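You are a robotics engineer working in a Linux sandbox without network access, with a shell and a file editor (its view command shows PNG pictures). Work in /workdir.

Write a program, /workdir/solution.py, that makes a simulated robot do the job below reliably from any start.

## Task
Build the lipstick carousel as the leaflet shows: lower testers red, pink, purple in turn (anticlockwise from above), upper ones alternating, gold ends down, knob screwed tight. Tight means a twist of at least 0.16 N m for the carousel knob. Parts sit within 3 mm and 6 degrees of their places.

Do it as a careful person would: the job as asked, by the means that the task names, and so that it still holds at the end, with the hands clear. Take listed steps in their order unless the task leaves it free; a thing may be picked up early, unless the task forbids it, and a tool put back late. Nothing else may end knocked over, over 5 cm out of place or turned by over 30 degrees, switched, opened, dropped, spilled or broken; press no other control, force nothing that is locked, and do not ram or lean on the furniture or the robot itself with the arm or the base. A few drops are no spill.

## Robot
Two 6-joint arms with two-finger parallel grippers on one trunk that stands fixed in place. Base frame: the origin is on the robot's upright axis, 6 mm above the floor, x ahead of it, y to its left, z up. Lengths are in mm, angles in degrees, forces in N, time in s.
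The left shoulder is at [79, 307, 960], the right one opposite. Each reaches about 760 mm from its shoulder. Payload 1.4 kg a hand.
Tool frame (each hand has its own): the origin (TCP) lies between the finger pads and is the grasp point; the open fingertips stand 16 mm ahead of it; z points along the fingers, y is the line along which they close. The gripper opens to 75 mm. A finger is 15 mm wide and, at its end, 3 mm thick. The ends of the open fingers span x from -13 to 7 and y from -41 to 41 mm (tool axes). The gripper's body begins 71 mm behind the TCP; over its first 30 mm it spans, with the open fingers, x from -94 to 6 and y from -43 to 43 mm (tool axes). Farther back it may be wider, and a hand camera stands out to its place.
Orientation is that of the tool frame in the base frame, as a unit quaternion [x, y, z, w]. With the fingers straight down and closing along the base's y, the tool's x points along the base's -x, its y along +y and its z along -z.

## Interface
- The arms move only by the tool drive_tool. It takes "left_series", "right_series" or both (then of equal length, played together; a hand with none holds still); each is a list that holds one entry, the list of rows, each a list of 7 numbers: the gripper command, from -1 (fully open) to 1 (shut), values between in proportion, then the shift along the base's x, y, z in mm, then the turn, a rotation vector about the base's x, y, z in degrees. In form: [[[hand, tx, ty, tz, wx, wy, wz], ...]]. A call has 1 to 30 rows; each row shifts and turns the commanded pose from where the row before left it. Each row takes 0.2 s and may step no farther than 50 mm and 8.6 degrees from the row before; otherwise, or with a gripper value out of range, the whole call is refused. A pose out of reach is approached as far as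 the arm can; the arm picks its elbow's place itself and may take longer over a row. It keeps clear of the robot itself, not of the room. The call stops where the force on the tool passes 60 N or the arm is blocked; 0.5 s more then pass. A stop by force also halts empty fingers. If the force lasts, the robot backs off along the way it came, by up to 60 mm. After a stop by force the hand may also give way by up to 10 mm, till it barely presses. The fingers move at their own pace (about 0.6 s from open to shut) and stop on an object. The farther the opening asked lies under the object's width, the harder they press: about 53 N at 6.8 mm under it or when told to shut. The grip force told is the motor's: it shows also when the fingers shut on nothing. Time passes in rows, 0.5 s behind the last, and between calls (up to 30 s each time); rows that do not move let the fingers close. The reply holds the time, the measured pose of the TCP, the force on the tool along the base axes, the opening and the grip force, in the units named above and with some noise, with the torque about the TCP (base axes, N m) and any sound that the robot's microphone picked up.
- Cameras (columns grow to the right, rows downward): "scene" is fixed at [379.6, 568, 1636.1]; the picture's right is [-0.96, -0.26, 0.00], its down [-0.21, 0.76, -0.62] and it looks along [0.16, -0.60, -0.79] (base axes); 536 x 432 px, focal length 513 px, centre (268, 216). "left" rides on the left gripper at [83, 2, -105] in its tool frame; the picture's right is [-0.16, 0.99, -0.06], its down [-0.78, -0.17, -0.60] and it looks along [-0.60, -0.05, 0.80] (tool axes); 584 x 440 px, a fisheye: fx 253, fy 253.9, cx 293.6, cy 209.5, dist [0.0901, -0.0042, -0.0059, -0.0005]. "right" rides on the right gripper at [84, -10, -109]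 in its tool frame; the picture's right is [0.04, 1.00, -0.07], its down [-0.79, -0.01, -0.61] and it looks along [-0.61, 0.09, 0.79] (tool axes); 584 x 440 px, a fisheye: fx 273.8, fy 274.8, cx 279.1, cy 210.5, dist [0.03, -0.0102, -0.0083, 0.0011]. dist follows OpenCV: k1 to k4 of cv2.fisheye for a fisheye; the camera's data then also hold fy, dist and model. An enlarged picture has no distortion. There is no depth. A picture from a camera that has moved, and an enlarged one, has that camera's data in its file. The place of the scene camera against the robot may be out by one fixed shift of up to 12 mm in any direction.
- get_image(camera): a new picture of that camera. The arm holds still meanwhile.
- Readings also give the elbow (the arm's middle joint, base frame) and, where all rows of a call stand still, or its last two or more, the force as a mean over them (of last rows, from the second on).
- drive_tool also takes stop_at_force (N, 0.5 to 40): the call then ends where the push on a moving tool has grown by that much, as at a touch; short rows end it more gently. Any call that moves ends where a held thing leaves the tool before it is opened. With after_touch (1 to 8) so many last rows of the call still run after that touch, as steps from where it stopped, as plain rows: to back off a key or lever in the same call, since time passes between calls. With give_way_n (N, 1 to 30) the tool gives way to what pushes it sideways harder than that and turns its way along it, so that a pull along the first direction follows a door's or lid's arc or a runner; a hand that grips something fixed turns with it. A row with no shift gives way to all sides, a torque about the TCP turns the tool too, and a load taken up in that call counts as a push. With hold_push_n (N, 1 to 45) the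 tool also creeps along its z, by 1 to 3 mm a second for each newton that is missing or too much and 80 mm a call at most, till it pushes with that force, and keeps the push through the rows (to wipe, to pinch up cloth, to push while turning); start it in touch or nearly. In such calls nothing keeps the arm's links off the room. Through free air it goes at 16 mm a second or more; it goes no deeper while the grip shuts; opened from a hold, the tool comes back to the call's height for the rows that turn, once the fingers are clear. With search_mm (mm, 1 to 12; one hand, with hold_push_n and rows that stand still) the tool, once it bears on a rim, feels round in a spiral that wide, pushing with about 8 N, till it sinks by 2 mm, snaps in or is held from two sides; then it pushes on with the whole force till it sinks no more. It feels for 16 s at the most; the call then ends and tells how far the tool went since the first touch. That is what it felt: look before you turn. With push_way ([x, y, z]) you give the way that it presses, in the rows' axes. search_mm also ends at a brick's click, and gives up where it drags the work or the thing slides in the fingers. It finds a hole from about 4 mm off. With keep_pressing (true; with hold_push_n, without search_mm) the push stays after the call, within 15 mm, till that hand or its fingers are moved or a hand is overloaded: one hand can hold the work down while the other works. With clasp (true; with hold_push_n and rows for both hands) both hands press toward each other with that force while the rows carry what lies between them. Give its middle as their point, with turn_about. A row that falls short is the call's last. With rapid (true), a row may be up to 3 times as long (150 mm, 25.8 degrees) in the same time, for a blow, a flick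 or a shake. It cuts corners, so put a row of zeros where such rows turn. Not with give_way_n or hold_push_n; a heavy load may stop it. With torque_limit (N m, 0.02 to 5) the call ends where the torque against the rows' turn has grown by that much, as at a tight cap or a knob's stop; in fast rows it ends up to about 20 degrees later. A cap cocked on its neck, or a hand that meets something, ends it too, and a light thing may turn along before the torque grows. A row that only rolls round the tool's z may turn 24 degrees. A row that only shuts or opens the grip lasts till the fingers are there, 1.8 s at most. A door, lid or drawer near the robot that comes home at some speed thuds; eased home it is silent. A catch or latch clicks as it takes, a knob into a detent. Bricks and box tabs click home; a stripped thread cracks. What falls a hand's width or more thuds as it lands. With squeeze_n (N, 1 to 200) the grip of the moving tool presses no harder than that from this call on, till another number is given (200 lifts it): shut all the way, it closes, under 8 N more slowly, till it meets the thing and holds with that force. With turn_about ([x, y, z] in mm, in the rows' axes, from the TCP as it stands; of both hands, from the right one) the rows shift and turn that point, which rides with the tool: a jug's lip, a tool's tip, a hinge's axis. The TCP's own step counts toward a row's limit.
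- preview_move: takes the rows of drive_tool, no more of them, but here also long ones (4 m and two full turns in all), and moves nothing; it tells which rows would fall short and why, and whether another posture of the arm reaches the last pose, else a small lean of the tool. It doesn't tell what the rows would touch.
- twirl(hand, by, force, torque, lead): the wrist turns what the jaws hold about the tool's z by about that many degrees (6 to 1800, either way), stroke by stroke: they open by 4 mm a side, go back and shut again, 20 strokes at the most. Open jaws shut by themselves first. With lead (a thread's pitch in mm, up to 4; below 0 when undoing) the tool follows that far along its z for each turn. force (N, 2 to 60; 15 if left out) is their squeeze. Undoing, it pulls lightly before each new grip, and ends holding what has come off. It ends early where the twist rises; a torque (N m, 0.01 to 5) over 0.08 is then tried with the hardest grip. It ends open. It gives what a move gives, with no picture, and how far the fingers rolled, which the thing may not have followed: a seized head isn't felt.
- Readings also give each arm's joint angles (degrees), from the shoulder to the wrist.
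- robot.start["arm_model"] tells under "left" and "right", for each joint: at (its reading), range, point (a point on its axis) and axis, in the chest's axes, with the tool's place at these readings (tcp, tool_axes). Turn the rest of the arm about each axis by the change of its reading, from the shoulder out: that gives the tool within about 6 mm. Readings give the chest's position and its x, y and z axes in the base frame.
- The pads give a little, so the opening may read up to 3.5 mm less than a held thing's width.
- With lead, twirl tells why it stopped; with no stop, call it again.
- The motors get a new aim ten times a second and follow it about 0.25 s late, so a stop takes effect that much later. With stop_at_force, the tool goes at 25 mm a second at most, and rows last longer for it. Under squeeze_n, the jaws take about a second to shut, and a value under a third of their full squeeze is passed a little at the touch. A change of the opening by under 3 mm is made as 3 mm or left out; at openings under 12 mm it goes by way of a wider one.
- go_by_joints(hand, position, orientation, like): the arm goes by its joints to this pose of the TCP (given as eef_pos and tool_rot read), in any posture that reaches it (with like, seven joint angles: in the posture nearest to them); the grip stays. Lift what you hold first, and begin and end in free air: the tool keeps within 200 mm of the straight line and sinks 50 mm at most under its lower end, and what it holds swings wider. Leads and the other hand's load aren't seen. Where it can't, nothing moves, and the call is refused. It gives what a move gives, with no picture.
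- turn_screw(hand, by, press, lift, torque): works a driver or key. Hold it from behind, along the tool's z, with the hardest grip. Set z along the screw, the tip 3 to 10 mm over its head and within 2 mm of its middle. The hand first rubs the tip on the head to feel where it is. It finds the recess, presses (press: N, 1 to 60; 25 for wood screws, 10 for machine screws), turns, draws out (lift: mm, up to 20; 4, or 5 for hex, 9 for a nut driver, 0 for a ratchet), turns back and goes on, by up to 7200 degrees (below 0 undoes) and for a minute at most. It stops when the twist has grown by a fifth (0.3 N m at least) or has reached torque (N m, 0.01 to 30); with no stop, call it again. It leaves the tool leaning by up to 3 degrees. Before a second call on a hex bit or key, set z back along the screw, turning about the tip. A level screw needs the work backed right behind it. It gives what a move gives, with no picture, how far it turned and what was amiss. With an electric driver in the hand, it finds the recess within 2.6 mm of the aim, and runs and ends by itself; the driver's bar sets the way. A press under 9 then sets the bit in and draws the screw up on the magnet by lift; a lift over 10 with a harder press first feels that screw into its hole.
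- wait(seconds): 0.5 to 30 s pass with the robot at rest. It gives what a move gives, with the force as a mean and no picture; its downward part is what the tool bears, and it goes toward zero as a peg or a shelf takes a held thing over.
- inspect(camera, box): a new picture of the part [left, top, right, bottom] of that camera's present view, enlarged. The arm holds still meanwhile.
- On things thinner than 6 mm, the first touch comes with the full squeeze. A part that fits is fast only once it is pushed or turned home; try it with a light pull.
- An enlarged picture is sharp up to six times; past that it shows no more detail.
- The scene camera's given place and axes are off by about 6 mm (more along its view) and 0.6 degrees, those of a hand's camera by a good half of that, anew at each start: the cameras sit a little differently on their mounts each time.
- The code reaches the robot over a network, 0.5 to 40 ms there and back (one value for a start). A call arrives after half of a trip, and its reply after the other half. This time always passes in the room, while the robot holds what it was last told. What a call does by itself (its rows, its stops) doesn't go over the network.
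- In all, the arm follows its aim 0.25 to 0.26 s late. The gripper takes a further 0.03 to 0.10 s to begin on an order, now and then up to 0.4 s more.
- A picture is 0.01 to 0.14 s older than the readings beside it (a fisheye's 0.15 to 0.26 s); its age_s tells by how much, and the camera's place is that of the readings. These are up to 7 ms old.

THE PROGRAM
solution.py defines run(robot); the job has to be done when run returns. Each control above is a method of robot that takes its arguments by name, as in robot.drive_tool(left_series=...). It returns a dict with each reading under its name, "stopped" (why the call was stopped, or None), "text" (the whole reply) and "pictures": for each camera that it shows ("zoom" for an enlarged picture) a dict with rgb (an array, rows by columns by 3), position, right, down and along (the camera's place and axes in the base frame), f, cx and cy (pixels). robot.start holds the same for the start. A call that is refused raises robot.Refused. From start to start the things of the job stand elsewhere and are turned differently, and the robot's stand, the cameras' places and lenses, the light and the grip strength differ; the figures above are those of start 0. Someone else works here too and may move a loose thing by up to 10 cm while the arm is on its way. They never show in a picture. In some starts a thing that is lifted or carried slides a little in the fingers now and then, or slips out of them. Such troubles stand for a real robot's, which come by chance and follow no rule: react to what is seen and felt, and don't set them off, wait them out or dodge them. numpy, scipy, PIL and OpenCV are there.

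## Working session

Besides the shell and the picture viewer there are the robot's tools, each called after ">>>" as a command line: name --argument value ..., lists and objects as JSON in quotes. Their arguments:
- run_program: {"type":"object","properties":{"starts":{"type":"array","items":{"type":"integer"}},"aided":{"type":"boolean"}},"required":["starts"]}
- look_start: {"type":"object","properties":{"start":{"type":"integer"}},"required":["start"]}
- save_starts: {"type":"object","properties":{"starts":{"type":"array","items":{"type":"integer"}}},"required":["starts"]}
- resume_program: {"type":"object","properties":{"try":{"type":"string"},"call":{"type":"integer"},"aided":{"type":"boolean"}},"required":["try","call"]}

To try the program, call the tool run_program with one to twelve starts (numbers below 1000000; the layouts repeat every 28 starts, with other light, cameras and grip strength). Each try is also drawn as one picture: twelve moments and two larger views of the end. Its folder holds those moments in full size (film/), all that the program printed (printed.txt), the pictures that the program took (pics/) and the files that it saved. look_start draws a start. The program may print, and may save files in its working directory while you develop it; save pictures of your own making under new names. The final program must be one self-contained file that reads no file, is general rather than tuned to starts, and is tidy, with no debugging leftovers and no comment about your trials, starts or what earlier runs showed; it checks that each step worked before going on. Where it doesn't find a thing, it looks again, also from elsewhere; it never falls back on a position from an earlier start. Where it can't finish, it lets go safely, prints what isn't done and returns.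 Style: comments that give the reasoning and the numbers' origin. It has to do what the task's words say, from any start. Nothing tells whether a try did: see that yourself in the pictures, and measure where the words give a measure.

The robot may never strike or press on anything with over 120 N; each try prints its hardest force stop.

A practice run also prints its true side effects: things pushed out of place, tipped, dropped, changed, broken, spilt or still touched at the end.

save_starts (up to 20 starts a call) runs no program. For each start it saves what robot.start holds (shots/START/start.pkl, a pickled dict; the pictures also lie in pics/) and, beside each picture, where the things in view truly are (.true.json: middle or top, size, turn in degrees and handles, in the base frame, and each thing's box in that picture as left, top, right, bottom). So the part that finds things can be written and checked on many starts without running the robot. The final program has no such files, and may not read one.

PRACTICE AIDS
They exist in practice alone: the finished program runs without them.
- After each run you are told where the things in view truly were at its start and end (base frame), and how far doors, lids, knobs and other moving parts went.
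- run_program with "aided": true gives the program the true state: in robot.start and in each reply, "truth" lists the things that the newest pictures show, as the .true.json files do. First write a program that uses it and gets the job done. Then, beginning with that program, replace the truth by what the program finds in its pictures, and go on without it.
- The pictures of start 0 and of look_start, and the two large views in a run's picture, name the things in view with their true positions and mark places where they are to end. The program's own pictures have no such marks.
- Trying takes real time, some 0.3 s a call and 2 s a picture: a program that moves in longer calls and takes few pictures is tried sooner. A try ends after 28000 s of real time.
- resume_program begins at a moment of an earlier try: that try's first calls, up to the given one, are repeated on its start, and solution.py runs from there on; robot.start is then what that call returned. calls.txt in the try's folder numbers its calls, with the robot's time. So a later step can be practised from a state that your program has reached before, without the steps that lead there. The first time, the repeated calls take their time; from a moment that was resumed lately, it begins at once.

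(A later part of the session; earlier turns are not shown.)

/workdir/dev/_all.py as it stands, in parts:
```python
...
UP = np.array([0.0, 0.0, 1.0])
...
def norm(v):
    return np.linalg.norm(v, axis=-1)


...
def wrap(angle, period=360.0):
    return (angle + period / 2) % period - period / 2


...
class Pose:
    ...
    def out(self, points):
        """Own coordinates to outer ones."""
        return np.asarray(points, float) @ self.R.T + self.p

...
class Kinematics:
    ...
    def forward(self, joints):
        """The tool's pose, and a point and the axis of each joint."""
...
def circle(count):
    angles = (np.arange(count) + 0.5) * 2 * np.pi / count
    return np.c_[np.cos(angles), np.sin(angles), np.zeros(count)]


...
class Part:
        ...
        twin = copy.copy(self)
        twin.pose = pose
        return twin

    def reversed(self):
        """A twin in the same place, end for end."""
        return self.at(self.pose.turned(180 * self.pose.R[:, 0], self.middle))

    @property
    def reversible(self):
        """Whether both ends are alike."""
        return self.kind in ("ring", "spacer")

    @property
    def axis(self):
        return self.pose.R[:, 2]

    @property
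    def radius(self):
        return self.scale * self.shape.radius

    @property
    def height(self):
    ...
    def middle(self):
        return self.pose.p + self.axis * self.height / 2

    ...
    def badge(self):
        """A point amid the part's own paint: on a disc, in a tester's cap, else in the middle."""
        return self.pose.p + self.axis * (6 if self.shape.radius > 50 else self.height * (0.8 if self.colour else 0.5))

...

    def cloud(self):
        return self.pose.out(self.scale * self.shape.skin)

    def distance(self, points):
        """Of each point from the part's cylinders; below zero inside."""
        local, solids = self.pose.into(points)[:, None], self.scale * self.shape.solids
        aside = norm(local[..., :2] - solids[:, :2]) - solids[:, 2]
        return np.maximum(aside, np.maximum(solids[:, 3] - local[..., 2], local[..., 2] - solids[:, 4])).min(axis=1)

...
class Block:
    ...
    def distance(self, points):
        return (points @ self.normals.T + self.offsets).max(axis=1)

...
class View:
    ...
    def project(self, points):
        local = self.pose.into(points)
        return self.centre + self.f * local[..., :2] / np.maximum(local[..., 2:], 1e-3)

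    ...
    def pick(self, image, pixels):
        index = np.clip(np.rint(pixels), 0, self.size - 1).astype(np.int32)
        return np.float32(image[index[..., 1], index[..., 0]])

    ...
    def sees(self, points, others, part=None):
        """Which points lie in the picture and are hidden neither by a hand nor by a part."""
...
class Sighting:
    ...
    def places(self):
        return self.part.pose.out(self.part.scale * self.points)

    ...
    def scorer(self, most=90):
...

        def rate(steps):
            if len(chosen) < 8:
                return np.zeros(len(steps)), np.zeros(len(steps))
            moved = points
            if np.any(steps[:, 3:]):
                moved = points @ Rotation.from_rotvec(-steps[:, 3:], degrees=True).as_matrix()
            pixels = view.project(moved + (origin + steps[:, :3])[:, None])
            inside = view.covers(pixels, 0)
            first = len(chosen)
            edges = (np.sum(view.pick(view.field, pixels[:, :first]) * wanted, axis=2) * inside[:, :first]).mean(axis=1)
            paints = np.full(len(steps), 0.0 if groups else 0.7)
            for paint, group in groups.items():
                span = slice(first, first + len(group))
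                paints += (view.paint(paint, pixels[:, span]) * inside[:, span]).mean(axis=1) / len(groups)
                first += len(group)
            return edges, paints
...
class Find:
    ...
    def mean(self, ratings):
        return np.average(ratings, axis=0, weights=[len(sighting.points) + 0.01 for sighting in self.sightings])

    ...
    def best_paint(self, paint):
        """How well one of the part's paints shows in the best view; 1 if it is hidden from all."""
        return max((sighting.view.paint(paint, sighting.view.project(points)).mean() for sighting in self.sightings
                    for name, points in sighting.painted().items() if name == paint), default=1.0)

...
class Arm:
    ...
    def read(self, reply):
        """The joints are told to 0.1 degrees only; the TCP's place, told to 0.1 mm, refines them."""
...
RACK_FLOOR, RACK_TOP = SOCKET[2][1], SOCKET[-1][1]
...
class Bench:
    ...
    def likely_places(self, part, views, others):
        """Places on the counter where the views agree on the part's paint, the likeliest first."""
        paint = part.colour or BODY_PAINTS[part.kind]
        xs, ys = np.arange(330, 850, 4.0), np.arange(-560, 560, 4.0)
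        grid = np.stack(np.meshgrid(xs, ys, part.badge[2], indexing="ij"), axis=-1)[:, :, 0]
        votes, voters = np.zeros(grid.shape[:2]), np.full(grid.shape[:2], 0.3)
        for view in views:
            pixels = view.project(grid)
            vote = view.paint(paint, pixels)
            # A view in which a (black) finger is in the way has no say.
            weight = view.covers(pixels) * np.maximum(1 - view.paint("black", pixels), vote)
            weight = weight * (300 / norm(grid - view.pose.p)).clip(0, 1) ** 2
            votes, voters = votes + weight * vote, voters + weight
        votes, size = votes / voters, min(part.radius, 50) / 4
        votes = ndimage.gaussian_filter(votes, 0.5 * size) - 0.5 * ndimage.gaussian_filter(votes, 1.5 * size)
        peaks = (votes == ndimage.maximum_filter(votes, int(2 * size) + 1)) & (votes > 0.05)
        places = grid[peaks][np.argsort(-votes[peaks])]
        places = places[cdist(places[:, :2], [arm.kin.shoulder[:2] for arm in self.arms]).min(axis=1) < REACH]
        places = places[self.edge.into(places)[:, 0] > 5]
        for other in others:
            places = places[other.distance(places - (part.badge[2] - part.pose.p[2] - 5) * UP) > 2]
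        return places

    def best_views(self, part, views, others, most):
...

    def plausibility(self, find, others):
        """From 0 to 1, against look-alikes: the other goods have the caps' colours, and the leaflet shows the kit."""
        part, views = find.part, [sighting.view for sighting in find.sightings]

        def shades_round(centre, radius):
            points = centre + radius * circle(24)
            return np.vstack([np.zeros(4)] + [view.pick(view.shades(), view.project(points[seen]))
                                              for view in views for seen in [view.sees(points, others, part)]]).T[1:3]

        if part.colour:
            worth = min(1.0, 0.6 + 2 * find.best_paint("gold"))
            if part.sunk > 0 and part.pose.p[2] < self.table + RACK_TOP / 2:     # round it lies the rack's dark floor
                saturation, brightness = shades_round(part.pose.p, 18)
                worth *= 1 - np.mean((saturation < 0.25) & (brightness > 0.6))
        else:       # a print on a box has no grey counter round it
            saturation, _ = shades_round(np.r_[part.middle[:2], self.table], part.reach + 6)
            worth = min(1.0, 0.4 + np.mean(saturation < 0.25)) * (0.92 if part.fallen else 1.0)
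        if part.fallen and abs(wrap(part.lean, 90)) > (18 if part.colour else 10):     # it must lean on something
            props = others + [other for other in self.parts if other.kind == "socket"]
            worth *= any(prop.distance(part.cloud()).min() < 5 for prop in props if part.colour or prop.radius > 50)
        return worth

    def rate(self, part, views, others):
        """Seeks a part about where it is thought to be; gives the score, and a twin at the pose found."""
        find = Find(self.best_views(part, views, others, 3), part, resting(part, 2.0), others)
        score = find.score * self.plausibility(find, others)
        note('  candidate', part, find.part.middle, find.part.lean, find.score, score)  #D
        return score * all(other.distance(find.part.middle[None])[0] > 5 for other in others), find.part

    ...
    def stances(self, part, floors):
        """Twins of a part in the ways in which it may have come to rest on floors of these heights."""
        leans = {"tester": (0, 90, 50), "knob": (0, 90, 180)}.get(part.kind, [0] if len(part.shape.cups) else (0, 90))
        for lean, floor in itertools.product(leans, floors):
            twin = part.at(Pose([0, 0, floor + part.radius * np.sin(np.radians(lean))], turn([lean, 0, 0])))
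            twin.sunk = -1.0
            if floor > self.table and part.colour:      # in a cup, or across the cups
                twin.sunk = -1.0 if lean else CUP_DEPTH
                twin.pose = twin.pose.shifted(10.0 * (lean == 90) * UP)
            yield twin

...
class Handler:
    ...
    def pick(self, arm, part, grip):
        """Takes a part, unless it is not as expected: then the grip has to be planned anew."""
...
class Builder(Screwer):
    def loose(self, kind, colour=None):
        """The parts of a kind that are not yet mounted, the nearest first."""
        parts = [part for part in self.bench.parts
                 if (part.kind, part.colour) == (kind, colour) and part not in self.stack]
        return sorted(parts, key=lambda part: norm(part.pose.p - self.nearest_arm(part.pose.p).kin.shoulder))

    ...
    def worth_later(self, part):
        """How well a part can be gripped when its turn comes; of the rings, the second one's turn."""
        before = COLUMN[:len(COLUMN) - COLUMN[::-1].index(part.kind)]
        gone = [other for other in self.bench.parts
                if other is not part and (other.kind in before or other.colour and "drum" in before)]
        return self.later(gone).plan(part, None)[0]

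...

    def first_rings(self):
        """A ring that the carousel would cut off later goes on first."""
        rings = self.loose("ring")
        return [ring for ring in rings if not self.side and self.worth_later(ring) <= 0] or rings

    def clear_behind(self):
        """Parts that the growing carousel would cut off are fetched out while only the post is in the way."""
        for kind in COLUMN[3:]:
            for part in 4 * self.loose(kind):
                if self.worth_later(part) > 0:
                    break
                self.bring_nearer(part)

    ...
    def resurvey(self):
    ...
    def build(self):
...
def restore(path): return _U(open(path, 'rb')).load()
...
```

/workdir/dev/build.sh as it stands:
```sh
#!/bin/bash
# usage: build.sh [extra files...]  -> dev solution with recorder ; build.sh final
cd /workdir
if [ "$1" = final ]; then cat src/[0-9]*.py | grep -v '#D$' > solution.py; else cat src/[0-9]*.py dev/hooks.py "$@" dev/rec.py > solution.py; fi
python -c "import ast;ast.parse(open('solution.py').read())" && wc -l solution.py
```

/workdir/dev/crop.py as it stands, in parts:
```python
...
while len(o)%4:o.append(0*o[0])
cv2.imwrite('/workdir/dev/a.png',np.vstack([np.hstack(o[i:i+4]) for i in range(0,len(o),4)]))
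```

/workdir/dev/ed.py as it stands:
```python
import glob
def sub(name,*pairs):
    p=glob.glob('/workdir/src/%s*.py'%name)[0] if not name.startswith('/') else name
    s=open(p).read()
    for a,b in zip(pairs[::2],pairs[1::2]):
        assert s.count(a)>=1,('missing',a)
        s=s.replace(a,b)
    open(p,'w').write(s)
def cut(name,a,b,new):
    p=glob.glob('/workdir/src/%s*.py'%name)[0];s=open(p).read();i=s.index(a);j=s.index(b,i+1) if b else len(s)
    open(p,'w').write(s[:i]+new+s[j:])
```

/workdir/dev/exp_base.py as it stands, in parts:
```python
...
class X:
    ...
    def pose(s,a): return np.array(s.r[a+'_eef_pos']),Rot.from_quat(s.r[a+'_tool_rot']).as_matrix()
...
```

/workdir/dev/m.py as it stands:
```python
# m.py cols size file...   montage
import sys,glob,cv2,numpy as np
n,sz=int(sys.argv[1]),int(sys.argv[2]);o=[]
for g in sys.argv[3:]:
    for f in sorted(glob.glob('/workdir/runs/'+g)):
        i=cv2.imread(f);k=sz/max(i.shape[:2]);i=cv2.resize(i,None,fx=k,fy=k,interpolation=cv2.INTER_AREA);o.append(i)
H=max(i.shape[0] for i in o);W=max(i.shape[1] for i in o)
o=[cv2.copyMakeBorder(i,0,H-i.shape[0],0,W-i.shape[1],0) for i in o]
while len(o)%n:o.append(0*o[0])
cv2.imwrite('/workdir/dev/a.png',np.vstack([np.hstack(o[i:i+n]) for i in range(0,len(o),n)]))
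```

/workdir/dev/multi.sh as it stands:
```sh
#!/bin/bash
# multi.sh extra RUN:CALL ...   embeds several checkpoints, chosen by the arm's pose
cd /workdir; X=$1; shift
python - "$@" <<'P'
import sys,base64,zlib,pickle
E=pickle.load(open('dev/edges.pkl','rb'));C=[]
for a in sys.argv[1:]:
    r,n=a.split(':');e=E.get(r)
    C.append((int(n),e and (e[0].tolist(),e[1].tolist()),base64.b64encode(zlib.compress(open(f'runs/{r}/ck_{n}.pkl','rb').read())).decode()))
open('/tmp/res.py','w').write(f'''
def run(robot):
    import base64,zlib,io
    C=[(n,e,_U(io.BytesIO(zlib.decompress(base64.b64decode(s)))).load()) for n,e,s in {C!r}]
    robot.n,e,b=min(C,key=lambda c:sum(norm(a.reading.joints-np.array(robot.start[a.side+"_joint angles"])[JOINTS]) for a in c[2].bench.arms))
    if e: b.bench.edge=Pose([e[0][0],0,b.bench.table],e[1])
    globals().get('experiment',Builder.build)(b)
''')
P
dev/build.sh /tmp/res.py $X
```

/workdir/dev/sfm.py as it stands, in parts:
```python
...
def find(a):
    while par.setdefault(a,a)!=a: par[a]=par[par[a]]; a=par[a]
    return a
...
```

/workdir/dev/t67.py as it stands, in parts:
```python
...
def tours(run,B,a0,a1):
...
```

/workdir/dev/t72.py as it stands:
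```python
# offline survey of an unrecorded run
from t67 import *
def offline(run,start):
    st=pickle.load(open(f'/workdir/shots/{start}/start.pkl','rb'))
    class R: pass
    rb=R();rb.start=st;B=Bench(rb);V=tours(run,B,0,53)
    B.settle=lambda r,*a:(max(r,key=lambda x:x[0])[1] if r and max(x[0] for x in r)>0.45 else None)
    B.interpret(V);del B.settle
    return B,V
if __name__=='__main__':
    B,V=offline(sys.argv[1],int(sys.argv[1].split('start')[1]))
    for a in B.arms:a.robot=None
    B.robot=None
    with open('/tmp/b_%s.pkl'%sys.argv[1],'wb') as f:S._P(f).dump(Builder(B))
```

```bash
cd /workdir; cat > /tmp/e.py <<'E'
import sys;sys.path.insert(0,'/workdir/dev')
from ed import *
cut('60','    def plausibility(','    def rate(','''    def prop_gaps(self, part, points, others):
        """How far points are from what a part may lean on: a tester on anything, a shorter part on the discs."""
        props = others + [other for other in self.parts if other.kind == "socket"]
        return np.min([prop.distance(points) for prop in props if part.colour or prop.radius > 50], axis=0)

    def plausibility(self, find, others):
        """From 0 to 1, against look-alikes: other goods have the caps' colours, and the leaflet shows the kit."""
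        part = find.part
        if part.askew and self.prop_gaps(part, part.cloud(), others).min() > 5:
            return 0.0
        if not part.colour:     # a print on a box has no grey counter round it
            saturation, _ = find.shades_round(np.r_[part.middle[:2], self.table], part.reach + 6, others)
            return min(1.0, 0.4 + np.mean(saturation < 0.25)) * (0.92 if part.fallen else 1.0)
        worth = min(1.0, 0.6 + 2 * find.best_paint("gold"))
        if part.sunk > 0 and part.pose.p[2] < self.table + RACK_TOP / 2:        # the rack's floor is dark
            saturation, brightness = find.shades_round(part.pose.p, 18, others)
            worth *= 1 - np.mean((saturation < 0.25) & (brightness > 0.6))
        return worth

''')
sub('30','''    @property
    def score(self):''','''    def shades_round(self, centre, radius, others):
        """The saturations and brightnesses on what the views show of a level circle; one black stands in for none."""
        points, shades = centre + radius * circle(24), [np.zeros(4)]
        for view in (sighting.view for sighting in self.sightings):
            shades.append(view.pick(view.shades(), view.project(points[view.sees(points, others, self.part)])))
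        return np.vstack(shades).T[1:3]

    @property
    def score(self):''')
sub('20','''    def cloud(self):
        return self.pose.out(self.scale * self.shape.skin)''','''    @property
    def askew(self):
        """Whether it rests neither on an end nor on its side; wide pictures tell a tester's lean less well."""
        return self.fallen and abs(wrap(self.lean, 90)) > (18 if self.colour else 10)

    def cloud(self):
        return self.pose.out(self.scale * self.shape.skin)''')
sub('60','''            places = places[other.distance(places - (part.badge[2] - part.pose.p[2] - 5) * UP) > 2]
        return places
''','''            places = places[other.distance(places - (part.badge[2] - part.pose.p[2] - 5) * UP) > 2]
        return places[self.prop_gaps(part, places, others) < 1.6 * part.reach] if part.askew else places
''','''        leans = {"tester": (0, 90, 50), "knob": (0, 90, 180)}.get(part.kind, [0] if len(part.shape.cups) else (0, 90))
        for lean, floor in itertools.product(leans, floors):''','''        leans = {"tester": (0, 90, 50), "knob": (0, 90, 180), "ring": (0, 90, 25)}.get(part.kind, (0, 90))
        for lean, floor in itertools.product([0] if len(part.shape.cups) else leans, floors):''')
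E
python /tmp/e.py; cd dev; cat > t76.py <<'E'
from t67 import *
b=restore('/tmp/b_054_start161.pkl');B=b.bench
V=tours('054_start161',B,149,189)
P=np.array([633,242,761.])
b.part=p=min(b.loose('ring'),key=lambda p:norm(p.pose.p-P))
B.settle=lambda r,*a:(print(sorted([(round(s,2),t.middle.round().tolist(),round(t.lean)) for s,t in r])[::-1][:5]) or max(r,key=lambda x:x[0])[1])
B.steady_tour=lambda:V
t=time.time();b.resurvey();print(time.time()-t)
E
python t76.py | tail -16; sed -n 112,128p ../runs/054_start161/calls.txt | cut -c1-150; python t72.py 054_start159 | grep -i "candidate cap\|candidate.*tester\|search.*tester" | tail -32
```

```text
   candidate ring [751.97 410.66 770.12] 79.56 0.50 0.00
   candidate ring [726.07 312.95 782.59] 40.56 0.55 0.00
   candidate ring [738.88 127.25 778.43] 130.99 0.53 0.00
   candidate ring [787.16 106.54 775.99] 89.46 0.35 0.32
   candidate ring [633.61 241.05 759.44] 30.92 0.67 0.61
   candidate ring [750.22 254.68 762.04] 38.74 0.59 0.00
   candidate ring [602.65 226.23 756.40] 14.57 0.47 0.43
   candidate ring [632.81 241.26 760.76] 31.37 0.68 0.62
   candidate ring [686.75 266.52 762.25] 20.52 0.53 0.49
   candidate ring [479.04 200.87 756.39] 18.01 0.52 0.48
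   candidate ring [741.42 192.59 775.86] 37.14 0.54 0.00
   candidate ring [732.09 215.49 781.68] 36.60 0.54 0.00
   candidate ring [629.97 245.84 765.03] 31.00 0.64 0.59
[(np.float64(0.62), [633.0, 241.0, 761.0], 31), (np.float64(0.61), [634.0, 241.0, 759.0], 31), (np.float64(0.59), [630.0, 246.0, 765.0], 31), (np.float64(0.45), [630.0, 112.0, 767.0], 0), (np.float64(0.39), [745.0, 396.0, 769.0], 0)]
 again ring ([632.81 241.26 760.76] [-0.02 -0.52 0.85] None)
27.690649271011353
112 209.1 s drive_tool
113 212.5 s drive_tool
114 212.5 s inspect
115 216.0 s drive_tool
116 219.2 s drive_tool
117 219.2 s inspect
118 222.5 s drive_tool
119 225.7 s drive_tool
120 225.8 s inspect
121 229.0 s drive_tool
122 229.4 s inspect
123 229.6 s get_image
124 231.1 s drive_tool
125 231.2 s inspect
126 233.6 s drive_tool
127 233.6 s inspect
128 235.8 s drive_tool
   candidate pink tester [375.34 380.60 778.47] 0.03 0.02 0.00
   candidate pink tester [404.59 -448.74 778.26] 0.27 0.10 0.02
 search pink tester [524.11 -239.95 746.88]
   candidate purple tester [457.72 -180.84 778.06] 0.91 0.67 0.67
   candidate purple tester [549.89 -312.06 778.30] 0.69 0.75 0.75
 search purple tester [550.26 -312.17 746.30]
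   candidate orange tester [510.62 -203.50 777.95] 0.66 0.72 0.72
 search orange tester [510.86 -203.77 745.95]
   candidate brown tester [536.58 -275.99 777.79] 0.13 0.65 0.65
   candidate brown tester [502.84 -465.49 778.13] 0.26 0.64 0.03
   candidate brown tester [483.78 -253.63 778.98] 0.74 0.70 0.70
 search brown tester [483.55 -253.30 746.98]
   candidate red tester [498.10 -166.33 777.39] 0.33 0.68 0.68
   candidate red tester [502.09 78.80 779.13] 0.20 0.16 0.02
   candidate red tester [497.74 -15.17 778.51] 0.09 0.13 0.00
   candidate red tester [533.20 96.94 778.39] 0.52 0.26 0.04
   candidate red tester [540.55 144.62 779.61] 0.14 0.00 0.00
   candidate red tester [543.55 -83.26 779.00] 0.16 0.00 0.00
 search red tester [498.28 -166.30 745.39]
   candidate pink tester [469.62 -217.58 778.80] 0.93 0.78 0.78
 search pink tester [469.14 -217.40 746.80]
   candidate purple tester [456.50 -180.04 778.83] 0.91 0.77 0.77
 search purple tester [455.99 -180.00 746.83]
   candidate orange tester [510.42 -327.15 780.47] 0.18 0.95 0.95
 search orange tester [510.40 -327.25 748.47]
   candidate brown tester [536.36 -276.63 778.35] 0.45 0.62 0.62
   candidate brown tester [502.84 -465.49 778.13] 0.26 0.64 0.03
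   candidate brown tester [767.43 428.07 776.97] 1.27 0.34 0.03
   candidate brown tester [549.38 -482.62 778.43] 0.17 0.44 0.15
   candidate brown tester [814.30 220.96 780.66] 0.60 0.32 0.04
   candidate brown tester [492.32 -221.54 779.11] 0.54 0.26 0.16
 search brown tester [536.42 -276.88 746.35]
```

```bash
cd /workdir; cat > /tmp/e.py <<'E'
import sys;sys.path.insert(0,'/workdir/dev')
from ed import *
cut('90','    def first_rings(','    def clear_behind(','''    def first_rings(self):
        """A ring that has dropped onto the large plate goes on first, else one that the carousel would cut off."""
        rings, plate = self.loose("ring"), self.loose("large plate")[0]
        return ([ring for ring in rings if norm(ring.middle - plate.pose.p) < plate.radius + 10]
                or [ring for ring in rings if not self.side and self.worth_later(ring) <= 0] or rings)

''')
E
python /tmp/e.py; cp /tmp/b_054_start161.pkl runs/054_start161/ck_121.pkl; cat > dev/x_wedge.py <<'E'

def adopt(b,robot):
    for a in b.bench.arms:
        a.robot=robot;a.held=None;a.read(robot.start);a.command=a.kin.forward(a.reading.joints)[0];a.grip=-1.0
def experiment(b):
    B=b.bench;adopt(b,REC)
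    b.part=min(b.loose('ring'),key=lambda p:norm(p.pose.p-[633,242,761]))
    b.resurvey();b.side=24
    step=Builder.step
    Builder.step=lambda s: step(s) or len(s.stack)>2
    b.build();print('mounted',b.stack[-1])
E
dev/multi.sh dev/x_wedge.py 054_start161:121
```

```text
2817 solution.py
```

>>> resume_program --try "054_start161" --call 121

```text
start 161: the program ran to its end; ended at 229 s after 0 calls; force stops 0; side effects: none; picture: runs/056_start161/film.png
truly, at the start (base frame, mm): carousel foot middle [542.0, -20.0, 855.0], turned -92.0 degrees; thrust ring middle [643.0, 91.0, 749.0], turned -126.0 degrees; thrust ring middle [596.0, 313.0, 749.0], turned -108.0 degrees; large carousel plate middle [658.0, 224.0, 762.0], turned -68.0 degrees; spacer tube middle [505.0, 347.0, 770.0], turned -90.0 degrees; small carousel plate middle [439.0, 175.0, 762.0], turned -101.0 degrees; sign drum middle [752.0, -115.0, 768.0], turned -93.0 degrees; red lipstick tester middle [434.0, -310.0, 784.0], turned -73.0 degrees; pink lipstick tester middle [493.0, -285.0, 784.0], turned 165.0 degrees; purple lipstick tester middle [477.0, -189.0, 784.0], turned 70.0 degrees; red lipstick tester middle [522.0, -204.0, 784.0], turned 20.0 degrees; pink lipstick tester middle [463.0, -229.0, 784.0], turned -42.0 degrees; purple lipstick tester middle [464.0, -366.0, 784.0], turned -178.0 degrees; orange lipstick tester middle [507.0, -245.0, 784.0], turned 84.0 degrees; brown lipstick tester middle [449.0, -270.0, 784.0], turned -35.0 degrees; orange lipstick tester middle [420.0, -351.0, 784.0], turned -26.0 degrees
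truly, at the end (base frame, mm): carousel foot middle [542.0, -20.0, 855.0], turned -92.0 degrees; thrust ring middle [643.0, 91.0, 749.0], turned -126.0 degrees; thrust ring middle [633.0, 242.0, 761.0], turned 68.0 degrees; large carousel plate middle [657.0, 221.0, 762.0], turned -66.0 degrees; spacer tube middle [505.0, 347.0, 770.0], turned -90.0 degrees; small carousel plate middle [439.0, 175.0, 762.0], turned -101.0 degrees; sign drum middle [752.0, -115.0, 768.0], turned -93.0 degrees; red lipstick tester middle [434.0, -310.0, 784.0], turned -73.0 degrees; pink lipstick tester middle [493.0, -285.0, 784.0], turned 165.0 degrees; purple lipstick tester middle [477.0, -189.0, 784.0], turned 70.0 degrees; red lipstick tester middle [522.0, -204.0, 784.0], turned 20.0 degrees; pink lipstick tester middle [463.0, -229.0, 784.0], turned -42.0 degrees; purple lipstick tester middle [464.0, -366.0, 784.0], turned -178.0 degrees; orange lipstick tester middle [507.0, -245.0, 784.0], turned 84.0 degrees; brown lipstick tester middle [449.0, -270.0, 784.0], turned -35.0 degrees; orange lipstick tester middle [420.0, -351.0, 784.0], turned -26.0 degrees
AttributeError: 'NoneType' object has no attribute 'get_image'
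real 0 cpu 0 MB 105
```

```bash
cd /workdir; sed -i 's/B=b.bench;adopt(b,REC)/B=b.bench;adopt(b,REC);B.robot=REC/' dev/x_wedge.py; dev/multi.sh dev/x_wedge.py 054_start161:121
```

```text
2817 solution.py
```

>>> resume_program --try "054_start161" --call 121

```text
start 161: the program ran to its end; ended at 1262 s after 537 calls; force stops 0; side effects: none; picture: runs/057_start161/film.png
truly, at the start (base frame, mm): carousel foot middle [542.0, -20.0, 855.0], turned -92.0 degrees; thrust ring middle [643.0, 91.0, 749.0], turned -126.0 degrees; thrust ring middle [596.0, 313.0, 749.0], turned -108.0 degrees; large carousel plate middle [658.0, 224.0, 762.0], turned -68.0 degrees; spacer tube middle [505.0, 347.0, 770.0], turned -90.0 degrees; small carousel plate middle [439.0, 175.0, 762.0], turned -101.0 degrees; sign drum middle [752.0, -115.0, 768.0], turned -93.0 degrees; red lipstick tester middle [434.0, -310.0, 784.0], turned -73.0 degrees; pink lipstick tester middle [493.0, -285.0, 784.0], turned 165.0 degrees; purple lipstick tester middle [477.0, -189.0, 784.0], turned 70.0 degrees; red lipstick tester middle [522.0, -204.0, 784.0], turned 20.0 degrees; pink lipstick tester middle [463.0, -229.0, 784.0], turned -42.0 degrees; purple lipstick tester middle [464.0, -366.0, 784.0], turned -178.0 degrees; orange lipstick tester middle [507.0, -245.0, 784.0], turned 84.0 degrees; brown lipstick tester middle [449.0, -270.0, 784.0], turned -35.0 degrees; orange lipstick tester middle [420.0, -351.0, 784.0], turned -26.0 degrees
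truly, at the end (base frame, mm): carousel foot middle [542.0, -20.0, 855.0], turned -92.0 degrees; thrust ring middle [643.0, 91.0, 749.0], turned -126.0 degrees; thrust ring middle [709.0, 207.0, 760.0], turned 52.0 degrees; large carousel plate middle [726.0, 180.0, 762.0], turned -86.0 degrees; spacer tube middle [505.0, 347.0, 770.0], turned -90.0 degrees; small carousel plate middle [439.0, 175.0, 762.0], turned -101.0 degrees; sign drum middle [752.0, -115.0, 768.0], turned -93.0 degrees; red lipstick tester middle [434.0, -310.0, 784.0], turned -73.0 degrees; pink lipstick tester middle [493.0, -285.0, 784.0], turned 165.0 degrees; purple lipstick tester middle [477.0, -189.0, 784.0], turned 70.0 degrees; red lipstick tester middle [522.0, -204.0, 784.0], turned 20.0 degrees; pink lipstick tester middle [463.0, -229.0, 784.0], turned -42.0 degrees; purple lipstick tester middle [464.0, -366.0, 784.0], turned -178.0 degrees; orange lipstick tester middle [507.0, -245.0, 784.0], turned 84.0 degrees; brown lipstick tester middle [449.0, -270.0, 784.0], turned -35.0 degrees; orange lipstick tester middle [420.0, -351.0, 784.0], turned -26.0 degrees
Trouble: the fingers did not close on the ring.
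Trouble: the fingers did not close on the ring.
Trouble: the ring is out of reach.
Trouble: the fingers could not be brought round the ring.
Trouble: the ring is not seen where it should be.
Trouble: the ring is not seen where it should be.
Trouble: the ring is not seen where it should be.
Trouble: the ring is not seen where it should be.
<run_path>.Unfinished: the ring is not seen where it should be
real 1401 cpu 253 MB 387
```

```bash
cd /workdir; grep -v "candidate\|   find" runs/057_start161/log.txt | cut -c1-170 | head -90; ls runs/057_start161/d_* | head -40 | xargs -n1 basename | tr '\n' ' '
```

```text
123:   move left 4 <[ 349.4  280.8 1042.6] h-24.9 t15.5> miss [0.21 0.44 0.13 -0.10 0.15 0.10] F [0.60 0.80 0.30] op 75.00
125:   move left 8 <[ 400.3  149.3 1028.4] h-30.1 t14.7> miss [0.04 -0.39 0.17 -0.11 0.29 0.08] F [0.30 0.10 -0.50] op 75.00
127:   move left 7 <[ 399.6   89.4 1029.2] h-0.3 t21.7> miss [0.08 -0.02 -0.12 0.11 0.49 0.23] F [-0.20 0.60 0.00] op 75.00
129:   move left 7 <[ 448.8  129.1 1031.2] h-15.2 t40.1> miss [-0.19 0.18 0.06 -0.18 -0.03 0.03] F [-0.10 -0.90 0.50] op 75.00
131:   move left 10 <[ 448.9  240.3 1028.4] h20.0 t21.7> miss [0.09 0.09 -0.44 0.10 0.20 0.05] F [-0.50 0.20 -0.70] op 75.00
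133:   move left 11 <[448.5 400.6 999.6] h-9.8 t20.0> miss [0.06 0.35 -0.56 0.25 -0.20 -0.06] F [-1.80 -0.40 0.70] op 75.00
135:   move left 9 <[518.9 380.5 950. ] h-49.8 t24.8> miss [0.04 0.05 -0.05 -0.17 -0.16 -0.09] F [-2.00 -1.00 -0.50] op 75.00
137:   move left 7 <[559.5 320.5 929.2] h-69.9 t31.9> miss [0.02 0.13 -0.39 0.23 -0.13 -0.12] F [-4.20 -0.80 -1.00] op 75.00
139:   move left 8 <[589.4 309.7 929.7] h-25.1 t28.0> miss [0.01 0.06 -0.16 -0.02 0.14 0.11] F [1.60 0.10 -0.40] op 75.00
141:   move left 13 <[ 339.   308.8 1031.4] h-20.3 t10.2> miss [-0.15 0.28 0.03 -0.19 0.20 0.09] F [0.60 0.50 1.40] op 75.00
144:   move right 10 <[ 349.7 -279.1 1039. ] h25.0 t14.8> miss [-0.14 -0.14 -0.06 -0.04 0.03 -0.12] F [-1.70 -0.30 -1.90] op 75.00
146:   move right 7 <[ 397.4 -150.6 1029.1] h30.0 t14.5> miss [-0.02 0.11 -0.33 -0.35 0.11 0.01] F [-0.70 -0.10 -0.20] op 75.00
148:   move right 7 <[ 399.7  -89.6 1030. ] h0.2 t22.1> miss [-0.01 0.24 -0.37 0.35 0.18 0.14] F [-0.90 0.00 -0.60] op 75.00
150:   move right 7 <[ 448.9 -130.1 1030.7] h15.0 t39.9> miss [-0.08 0.15 0.01 -0.24 -0.08 -0.07] F [0.10 0.00 0.40] op 75.00
152:   move right 10 <[ 448.7 -239.8 1028.8] h-19.9 t22.0> miss [-0.17 0.25 -0.63 0.25 -0.26 0.04] F [-0.90 -0.30 -1.20] op 75.00
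154:   move right 10 <[ 449.9 -400.2  999.8] h9.8 t19.8> miss [0.12 -0.28 0.37 -0.37 0.21 -0.10] F [-0.50 -0.60 0.30] op 75.00
156:   move right 9 <[ 519.6 -380.1  951.4] h49.9 t25.1> miss [0.08 -0.04 0.37 -0.40 0.15 -0.07] F [0.40 -0.30 0.30] op 75.00
158:   move right 7 <[ 559.2 -320.3  930.7] h69.9 t32.0> miss [0.08 -0.31 0.73 -0.72 0.08 -0.04] F [-0.90 0.00 -0.40] op 75.00
160:   move right 8 <[ 590.4 -309.9  929. ] h25.3 t28.1> miss [0.03 0.04 -0.32 0.36 0.21 0.30] F [0.60 -0.40 0.40] op 75.00
162:   move right 17 <[ 239.6 -469.7 1000.2] h20.1 t10.1> miss [-0.01 0.24 -0.16 0.07 -0.01 0.04] F [0.70 0.10 0.30] op 75.00
163: overview change (0.11 0.03)
163: stack 0.84 0.84 [-1.02 0.08 0.40 0.00 0.00 0.00]
164:   move left 13 <[591.3 310.  932. ] h-25.2 t28.5> miss [-0.02 0.21 0.01 0.43 -0.11 0.10] F [0.60 0.10 0.70] op 75.00
165: closer ring [630.15 244.13 763.73] 0.61 0.75
166:   move left 13 <[ 339.3  309.8 1030.3] h-20.2 t10.1> miss [0.16 0.15 -0.08 -0.07 0.39 0.29] F [0.00 -0.30 0.20] op 75.00
166: again ring ([630.15 244.13 763.73] [-0.02 -0.51 0.86] None)
166: CHECKPOINT 316.10
166: plan ring [630.24 246.42 759.82] 0.10 left <[626.3 243.5 777.2] h-63.9 t25.5>
167:   move right 19 <[ 458.5 -200.6  980.4] h65.0 t42.1> miss [0.05 -0.18 0.17 0.17 0.08 -0.03] F [0.60 0.20 0.20] op 75.00
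169:   move left 18 <[608.2 256.6 817.3] h-63.9 t25.4> miss [0.03 0.10 0.03 -0.08 -0.08 0.09] F [0.90 -0.30 -1.20] op 48.00
170:  stance ring 30.45 0.88
170:    meas ((ring [1.16 0.26 -1.09 0.34 -0.10 -0.05])) (0.98) [-0.00 -0.00 0.00 -0.00 -0.00 -0.00]
171:   move left 5 <[629.6 243.7 779.8] h-64.1 t25.8> miss [0.02 0.35 0.01 0.21 0.05 0.36] F [-0.80 1.30 0.50] op 48.00
172:  stance ring 30.79 0.85
172:    meas ((ring [1.64 -0.87 -2.01 -0.95 0.76 0.43])) (0.94) [-0.00 0.00 0.00 -0.00 -0.00 -0.00]
172:  grip miss [0.41 -0.86 -5.76]
173:   move left 2 <[632.1 242.6 779.2] h-64.0 t26.3> miss [0.02 0.42 0.11 0.33 0.03 -0.10] F [-1.50 0.00 0.30] op 48.00
174:  stance ring 29.82 0.84
174:    meas ((ring [2.62 -1.42 -0.53 -0.16 0.43 0.24])) (0.95) [-0.00 0.00 0.00 -0.00 0.00 -0.00]
174:  grip miss [0.55 -0.88 -5.72]
175:   move left 2 <[632.4 241.9 774.5] h-64.1 t26.3> miss [0.01 -0.12 0.46 -0.35 -0.11 -0.01] F [-1.20 0.20 0.70] op 48.00
176:  stance ring 29.66 0.85
176:    meas ((ring [1.43 -0.03 -0.12 -0.23 -0.06 -0.03])) (0.94) [-0.00 0.00 0.00 -0.00 0.00 -0.00]
176:  grip miss [0.48 0.47 -1.10]
177:  gripped 38.60 34.10
177: TROUBLE the fingers did not close on the ring
177: CHECKPOINT 344.70
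178: stack 0.82 0.82 [0.73 1.42 0.61 0.04 0.04 0.00]
180:   move left 6 <[633.6 241.6 800.8] h-63.9 t26.4> miss [-0.01 -0.55 0.13 -0.31 -0.10 -0.11] F [-1.50 1.00 -0.80] op 47.70
181:   move left 19 <[ 338.7  309.4 1029.2] h-20.1 t10.0> miss [-0.06 0.30 -0.49 0.18 0.08 -0.01] F [0.70 0.30 0.80] op 47.70
182:   move right 19 <[ 238.5 -470.1 1000.7] h19.8 t10.1> miss [0.33 0.22 -0.04 -0.20 0.16 0.15] F [0.20 0.40 -0.20] op 75.00
184:   move left 4 <[ 349.1  279.4 1039.7] h-24.9 t14.8> miss [-0.13 0.00 -0.05 -0.15 -0.03 -0.20] F [0.10 1.30 0.30] op 47.70
187:   move left 7 <[ 399.7  149.7 1027.7] h-29.8 t14.8> miss [0.05 -0.01 -0.50 0.34 0.18 -0.22] F [-1.10 0.40 -0.40] op 74.80
189:   move left 7 <[ 399.3   90.6 1028. ] h-0.3 t21.5> miss [0.19 0.03 -0.44 0.16 0.48 0.34] F [-0.60 0.70 -0.30] op 74.80
191:   move left 7 <[ 449.4  129.6 1030.4] h-14.8 t40.3> miss [-0.14 0.33 -0.41 0.37 -0.21 -0.28] F [0.60 -0.10 0.20] op 74.80
193:   move left 10 <[ 449.4  240.5 1029.1] h20.0 t21.8> miss [0.06 -0.01 -0.17 -0.03 0.01 0.05] F [-1.20 0.60 -1.10] op 74.80
195:   move left 11 <[449.8 400.1 998.2] h-9.7 t19.7> miss [0.01 -0.27 0.00 -0.07 -0.12 -0.26] F [-1.30 -0.60 -0.60] op 74.80
197:   move left 9 <[519.6 380.  950.1] h-49.9 t25.1> miss [0.07 -0.14 0.24 -0.29 0.16 -0.09] F [-0.50 -0.30 -0.30] op 74.80
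199:   move left 7 <[560.  320.5 929.9] h-70.1 t31.8> miss [0.01 -0.60 1.13 -0.90 -0.13 0.17] F [-1.00 0.00 -0.70] op 74.80
201:   move left 8 <[590.2 309.9 929.3] h-25.1 t28.1> miss [0.05 0.04 -0.27 0.28 0.23 0.11] F [1.10 0.40 0.20] op 74.80
203:   move left 13 <[ 338.2  310.  1029.5] h-20.1 t10.2> miss [0.08 0.58 -0.70 0.28 0.18 0.19] F [-2.20 -0.50 -1.00] op 74.80
206:   move right 11 <[ 351.  -279.1 1038.8] h25.1 t14.9> miss [-0.13 -0.27 0.01 0.16 0.03 -0.02] F [-1.00 -1.20 -0.80] op 75.00
208:   move right 7 <[ 399.4 -149.5 1029.9] h30.0 t14.7> miss [-0.09 -0.28 0.38 -0.44 -0.00 -0.09] F [-0.40 -0.40 -1.30] op 75.00
210:   move right 7 <[ 400.   -89.6 1029.7] h0.3 t22.0> miss [-0.03 -0.02 -0.05 0.11 0.10 0.24] F [-0.10 0.30 -1.20] op 75.00
212:   move right 7 <[ 449.8 -130.4 1031.6] h14.8 t39.9> miss [-0.02 -0.06 0.49 -0.56 -0.17 -0.18] F [-0.20 -0.80 0.70] op 75.00
214:   move right 10 <[ 449.6 -240.  1029.4] h-19.9 t22.1> miss [-0.17 0.05 -0.21 0.07 -0.37 0.04] F [-0.90 0.10 -0.90] op 75.00
216:   move right 10 <[ 450.3 -400.2  998.8] h9.8 t20.0> miss [0.01 -0.03 -0.24 0.29 -0.09 -0.21] F [-0.30 -0.20 0.80] op 75.00
218:   move right 9 <[ 518.6 -380.7  950.5] h49.9 t25.0> miss [0.17 0.09 -0.01 -0.30 0.15 0.03] F [-1.20 0.20 0.10] op 75.00
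220:   move right 7 <[ 559.6 -320.1  930.5] h69.9 t32.1> miss [0.07 -0.50 1.02 -0.85 0.18 -0.04] F [-0.50 0.70 -0.10] op 75.00
222:   move right 8 <[ 588.8 -309.7  927.2] h25.1 t27.7> miss [-0.01 -0.09 -0.36 0.03 0.09 0.10] F [-0.70 -0.30 0.40] op 75.00
224:   move right 17 <[ 240.6 -469.7  999.9] h19.8 t10.3> miss [0.12 -0.08 0.08 0.01 0.37 -0.14] F [1.30 -0.10 -0.60] op 75.00
225: overview change (0.09 0.15)
225: stack 0.85 0.85 [-0.64 -1.71 0.50 0.01 0.01 0.00]
226:   move left 15 <[562.9 320.9 930.3] h-69.8 t31.8> miss [-0.03 -0.53 1.03 0.02 -0.10 -0.40] F [-1.50 -0.70 -0.90] op 74.80
227: closer ring [635.53 241.76 762.25] 0.58 0.75
228:   move left 15 <[ 336.9  309.7 1028.7] h-20.1 t10.0> miss [0.27 0.54 -0.84 0.08 0.59 0.29] F [0.90 -0.50 0.40] op 74.80
228: again ring ([635.53 241.76 762.25] [-0.00 -0.45 0.89] None)
228: plan ring [635.54 243.81 758.20] -20.00 None None
228: plan ring [635.54 243.81 758.20] 0.80 left <[633.3 240.3 776. ] h-68.6 t20.2>
229:   move right 19 <[ 458.2 -200.3  980.2] h64.9 t42.2> miss [-0.00 -0.15 0.08 0.24 0.17 -0.17] F [-0.10 0.10 -0.40] op 75.00
231:   move left 19 <[622.3 252.3 817.6] h-68.2 t20.7> miss [0.18 -0.13 0.19 0.31 0.37 -0.17] F [-3.50 0.30 0.10] op 47.70
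232:  stance ring 26.83 0.88
232:    meas ((ring [0.68 -0.70 -0.97 0.02 0.14 0.07])) (0.96) [-0.00 0.00 0.00 -0.00 -0.00 -0.00]
233:   move left 5 <[635.1 238.5 775.2] h-68.4 t20.6> miss [0.01 -0.33 0.68 -0.25 0.34 -0.18] F [-1.30 -0.20 0.40] op 47.70
234:  stance ring 26.85 0.84
234:    meas ((ring [0.83 -1.27 -1.12 0.14 0.18 0.09])) (0.93) [-0.00 0.00 0.00 -0.00 -0.00 -0.00]
234:  grip miss [0.01 -0.22 -1.28]
235:   move left 1 <[634.7 237.7 772.4] h-68.6 t20.7> miss [0.08 -0.30 0.28 -0.16 0.27 0.10] F [-1.00 -0.10 -0.50] op 47.70
236:  stance ring 26.99 0.85
236:    meas ((ring [0.47 -0.58 0.10 -0.11 -0.12 -0.06])) (0.95) [-0.00 0.00 -0.00 0.00 0.00 -0.00]
d_0170_0_ring.jpg d_0172_0_ring.jpg d_0174_0_ring.jpg d_0176_0_ring.jpg d_0232_0_ring.jpg d_0234_0_ring.jpg d_0236_0_ring.jpg d_0238_0_ring.jpg d_0376_0_ring.jpg d_0378_0_ring.jpg d_0380_0_ring.jpg d_0382_0_ring.jpg d_0384_0_ring.jpg d_0386_0_ring.jpg d_0388_0_ring.jpg d_0390_0_ring.jpg d_0392_0_ring.jpg d_0450_0_ring.jpg d_0452_0_ring.jpg d_0454_0_ring.jpg d_0456_0_ring.jpg d_0458_0_ring.jpg d_0460_0_ring.jpg d_0464_0_held.jpg d_0464_1_held.jpg d_0469_0_lost_ring.jpg 
```

```bash
cd /workdir; grep "gripped\|grip miss\|TROUBLE\|plan \|again\|drag\|waist\|held\|set down\|closer" runs/057_start161/log.txt | cut -c1-150 | sed -n 8,70p; python dev/m.py 4 400 'runs/057_start161/d_017[26]*' 'runs/057_start161/d_0238*' 'runs/057_start161/d_03[79][82]*' 'runs/057_start161/d_046[04]*'
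```

```text
177: TROUBLE the fingers did not close on the ring
227: closer ring [635.53 241.76 762.25] 0.58 0.75
228: again ring ([635.53 241.76 762.25] [-0.00 -0.45 0.89] None)
228: plan ring [635.54 243.81 758.20] -20.00 None None
228: plan ring [635.54 243.81 758.20] 0.80 left <[633.3 240.3 776. ] h-68.6 t20.2>
234:  grip miss [0.01 -0.22 -1.28]
236:  grip miss [0.03 0.79 1.63]
238:  grip miss [0.28 0.63 -0.64]
239:  gripped 38.40 34.10
239: TROUBLE the fingers did not close on the ring
329: waist ring [637.70 236.75 760.87] [0.00 -0.48 0.88] -20.00 None None None
329: drag ring -20.00 None
329: TROUBLE the ring is out of reach
372: plan ring [637.95 237.99 756.18] -0.35 left <[634.9 236.2 773.9] h-71.7 t26.0>
378:  grip miss [4.41 0.60 -11.55]
380:  grip miss [4.12 0.76 -12.00]
382:  grip miss [2.33 0.46 -11.75]
384:  grip miss [-0.40 0.06 -11.11]
386:  grip miss [-2.55 -0.29 -10.36]
388:  grip miss [-2.66 -0.32 -10.77]
390:  grip miss [-3.47 -0.34 -10.98]
392:  grip miss [-3.07 -0.93 -10.87]
393: TROUBLE the fingers could not be brought round the ring
442: closer large plate [704.46 194.60 763.18] 0.65 0.93
443: again large plate ([704.46 194.60 763.18] [0.00 -0.00 1.00] None)
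445: closer ring [678.41 216.73 762.76] 0.52 0.73
446: again ring ([678.41 216.73 762.76] [-0.01 -0.45 0.89] None)
446: plan ring [678.44 218.78 758.71] -20.00 None None
446: plan ring [678.44 218.78 758.71] 0.02 left <[673.3 219.5 775.6] h-61.6 t38.8>
452:  grip miss [1.35 1.82 -10.48]
454:  grip miss [-0.86 1.47 -10.66]
456:  grip miss [-1.82 1.17 -10.98]
458:  grip miss [-0.85 1.35 -7.83]
460:  grip miss [0.69 1.12 -7.07]
461:  gripped 33.60 34.10
464: held ring 0.49 [1.72 2.53 -2.73 -3.73 -5.66 -3.36] None
464: set down ring <[556.3 264.9 771. ] h-4.0 t50.8> 3
469: TROUBLE the ring is not seen where it should be
517: closer large plate [723.61 181.04 762.61] 0.63 0.93
518: again large plate ([723.61 181.04 762.61] [0.00 -0.00 1.00] None)
520: closer ring [779.29 191.24 768.44] 0.55 0.52
523: closer ring [784.98 237.22 763.23] 0.49 0.51
526: closer ring [796.65 387.10 749.81] 0.34 0.35
529: closer ring [629.58 113.47 766.11] 0.45 0.58
532: closer ring [801.49 325.12 750.27] 0.34 0.33
535: closer ring [781.73 241.23 761.67] 0.42 0.40
536: again ring None
536: TROUBLE the ring is not seen where it should be
581: closer ring [774.58 192.30 771.57] 0.51 0.52
584: closer ring [785.22 236.74 761.67] 0.50 0.49
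587: closer ring [797.96 387.94 749.37] 0.37 0.39
590: closer ring [787.41 239.90 760.88] 0.46 0.00
593: closer ring [816.94 412.88 774.69] 0.46 0.38
596: closer ring [628.78 113.18 766.18] 0.45 0.59
597: again ring None
597: TROUBLE the ring is not seen where it should be
642: closer ring [792.19 177.06 759.06] 0.53 0.49
645: closer ring [777.39 189.76 770.44] 0.52 0.53
648: closer ring [796.42 130.93 757.53] 0.50 0.51
651: closer ring [784.55 240.46 763.71] 0.50 0.52
654: closer ring [787.51 235.93 760.22] 0.49 0.47
657: closer ring [783.23 406.30 770.43] 0.47 0.00
658: again ring NoneTraceback (most recent call last):
  File "/workdir/dev/m.py", line 7, in <module>
    H=max(i.shape[0] for i in o);W=max(i.shape[1] for i in o)
ValueError: max() iterable argument is empty
```

View /workdir/dev/a.png

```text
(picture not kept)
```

```bash
cd /workdir; cat dev/m.py; python dev/m.py 4 400 '057_start161/d_017[26]*' '057_start161/d_0238*' '057_start161/d_03[79][82]*' '057_start161/d_046[04]*'
```

```text
# m.py cols size file...   montage
import sys,glob,cv2,numpy as np
n,sz=int(sys.argv[1]),int(sys.argv[2]);o=[]
for g in sys.argv[3:]:
    for f in sorted(glob.glob('/workdir/runs/'+g)):
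        i=cv2.imread(f);k=sz/max(i.shape[:2]);i=cv2.resize(i,None,fx=k,fy=k,interpolation=cv2.INTER_AREA);o.append(i)
H=max(i.shape[0] for i in o);W=max(i.shape[1] for i in o)
o=[cv2.copyMakeBorder(i,0,H-i.shape[0],0,W-i.shape[1],0) for i in o]
while len(o)%n:o.append(0*o[0])
cv2.imwrite('/workdir/dev/a.png',np.vstack([np.hstack(o[i:i+n]) for i in range(0,len(o),n)]))
```

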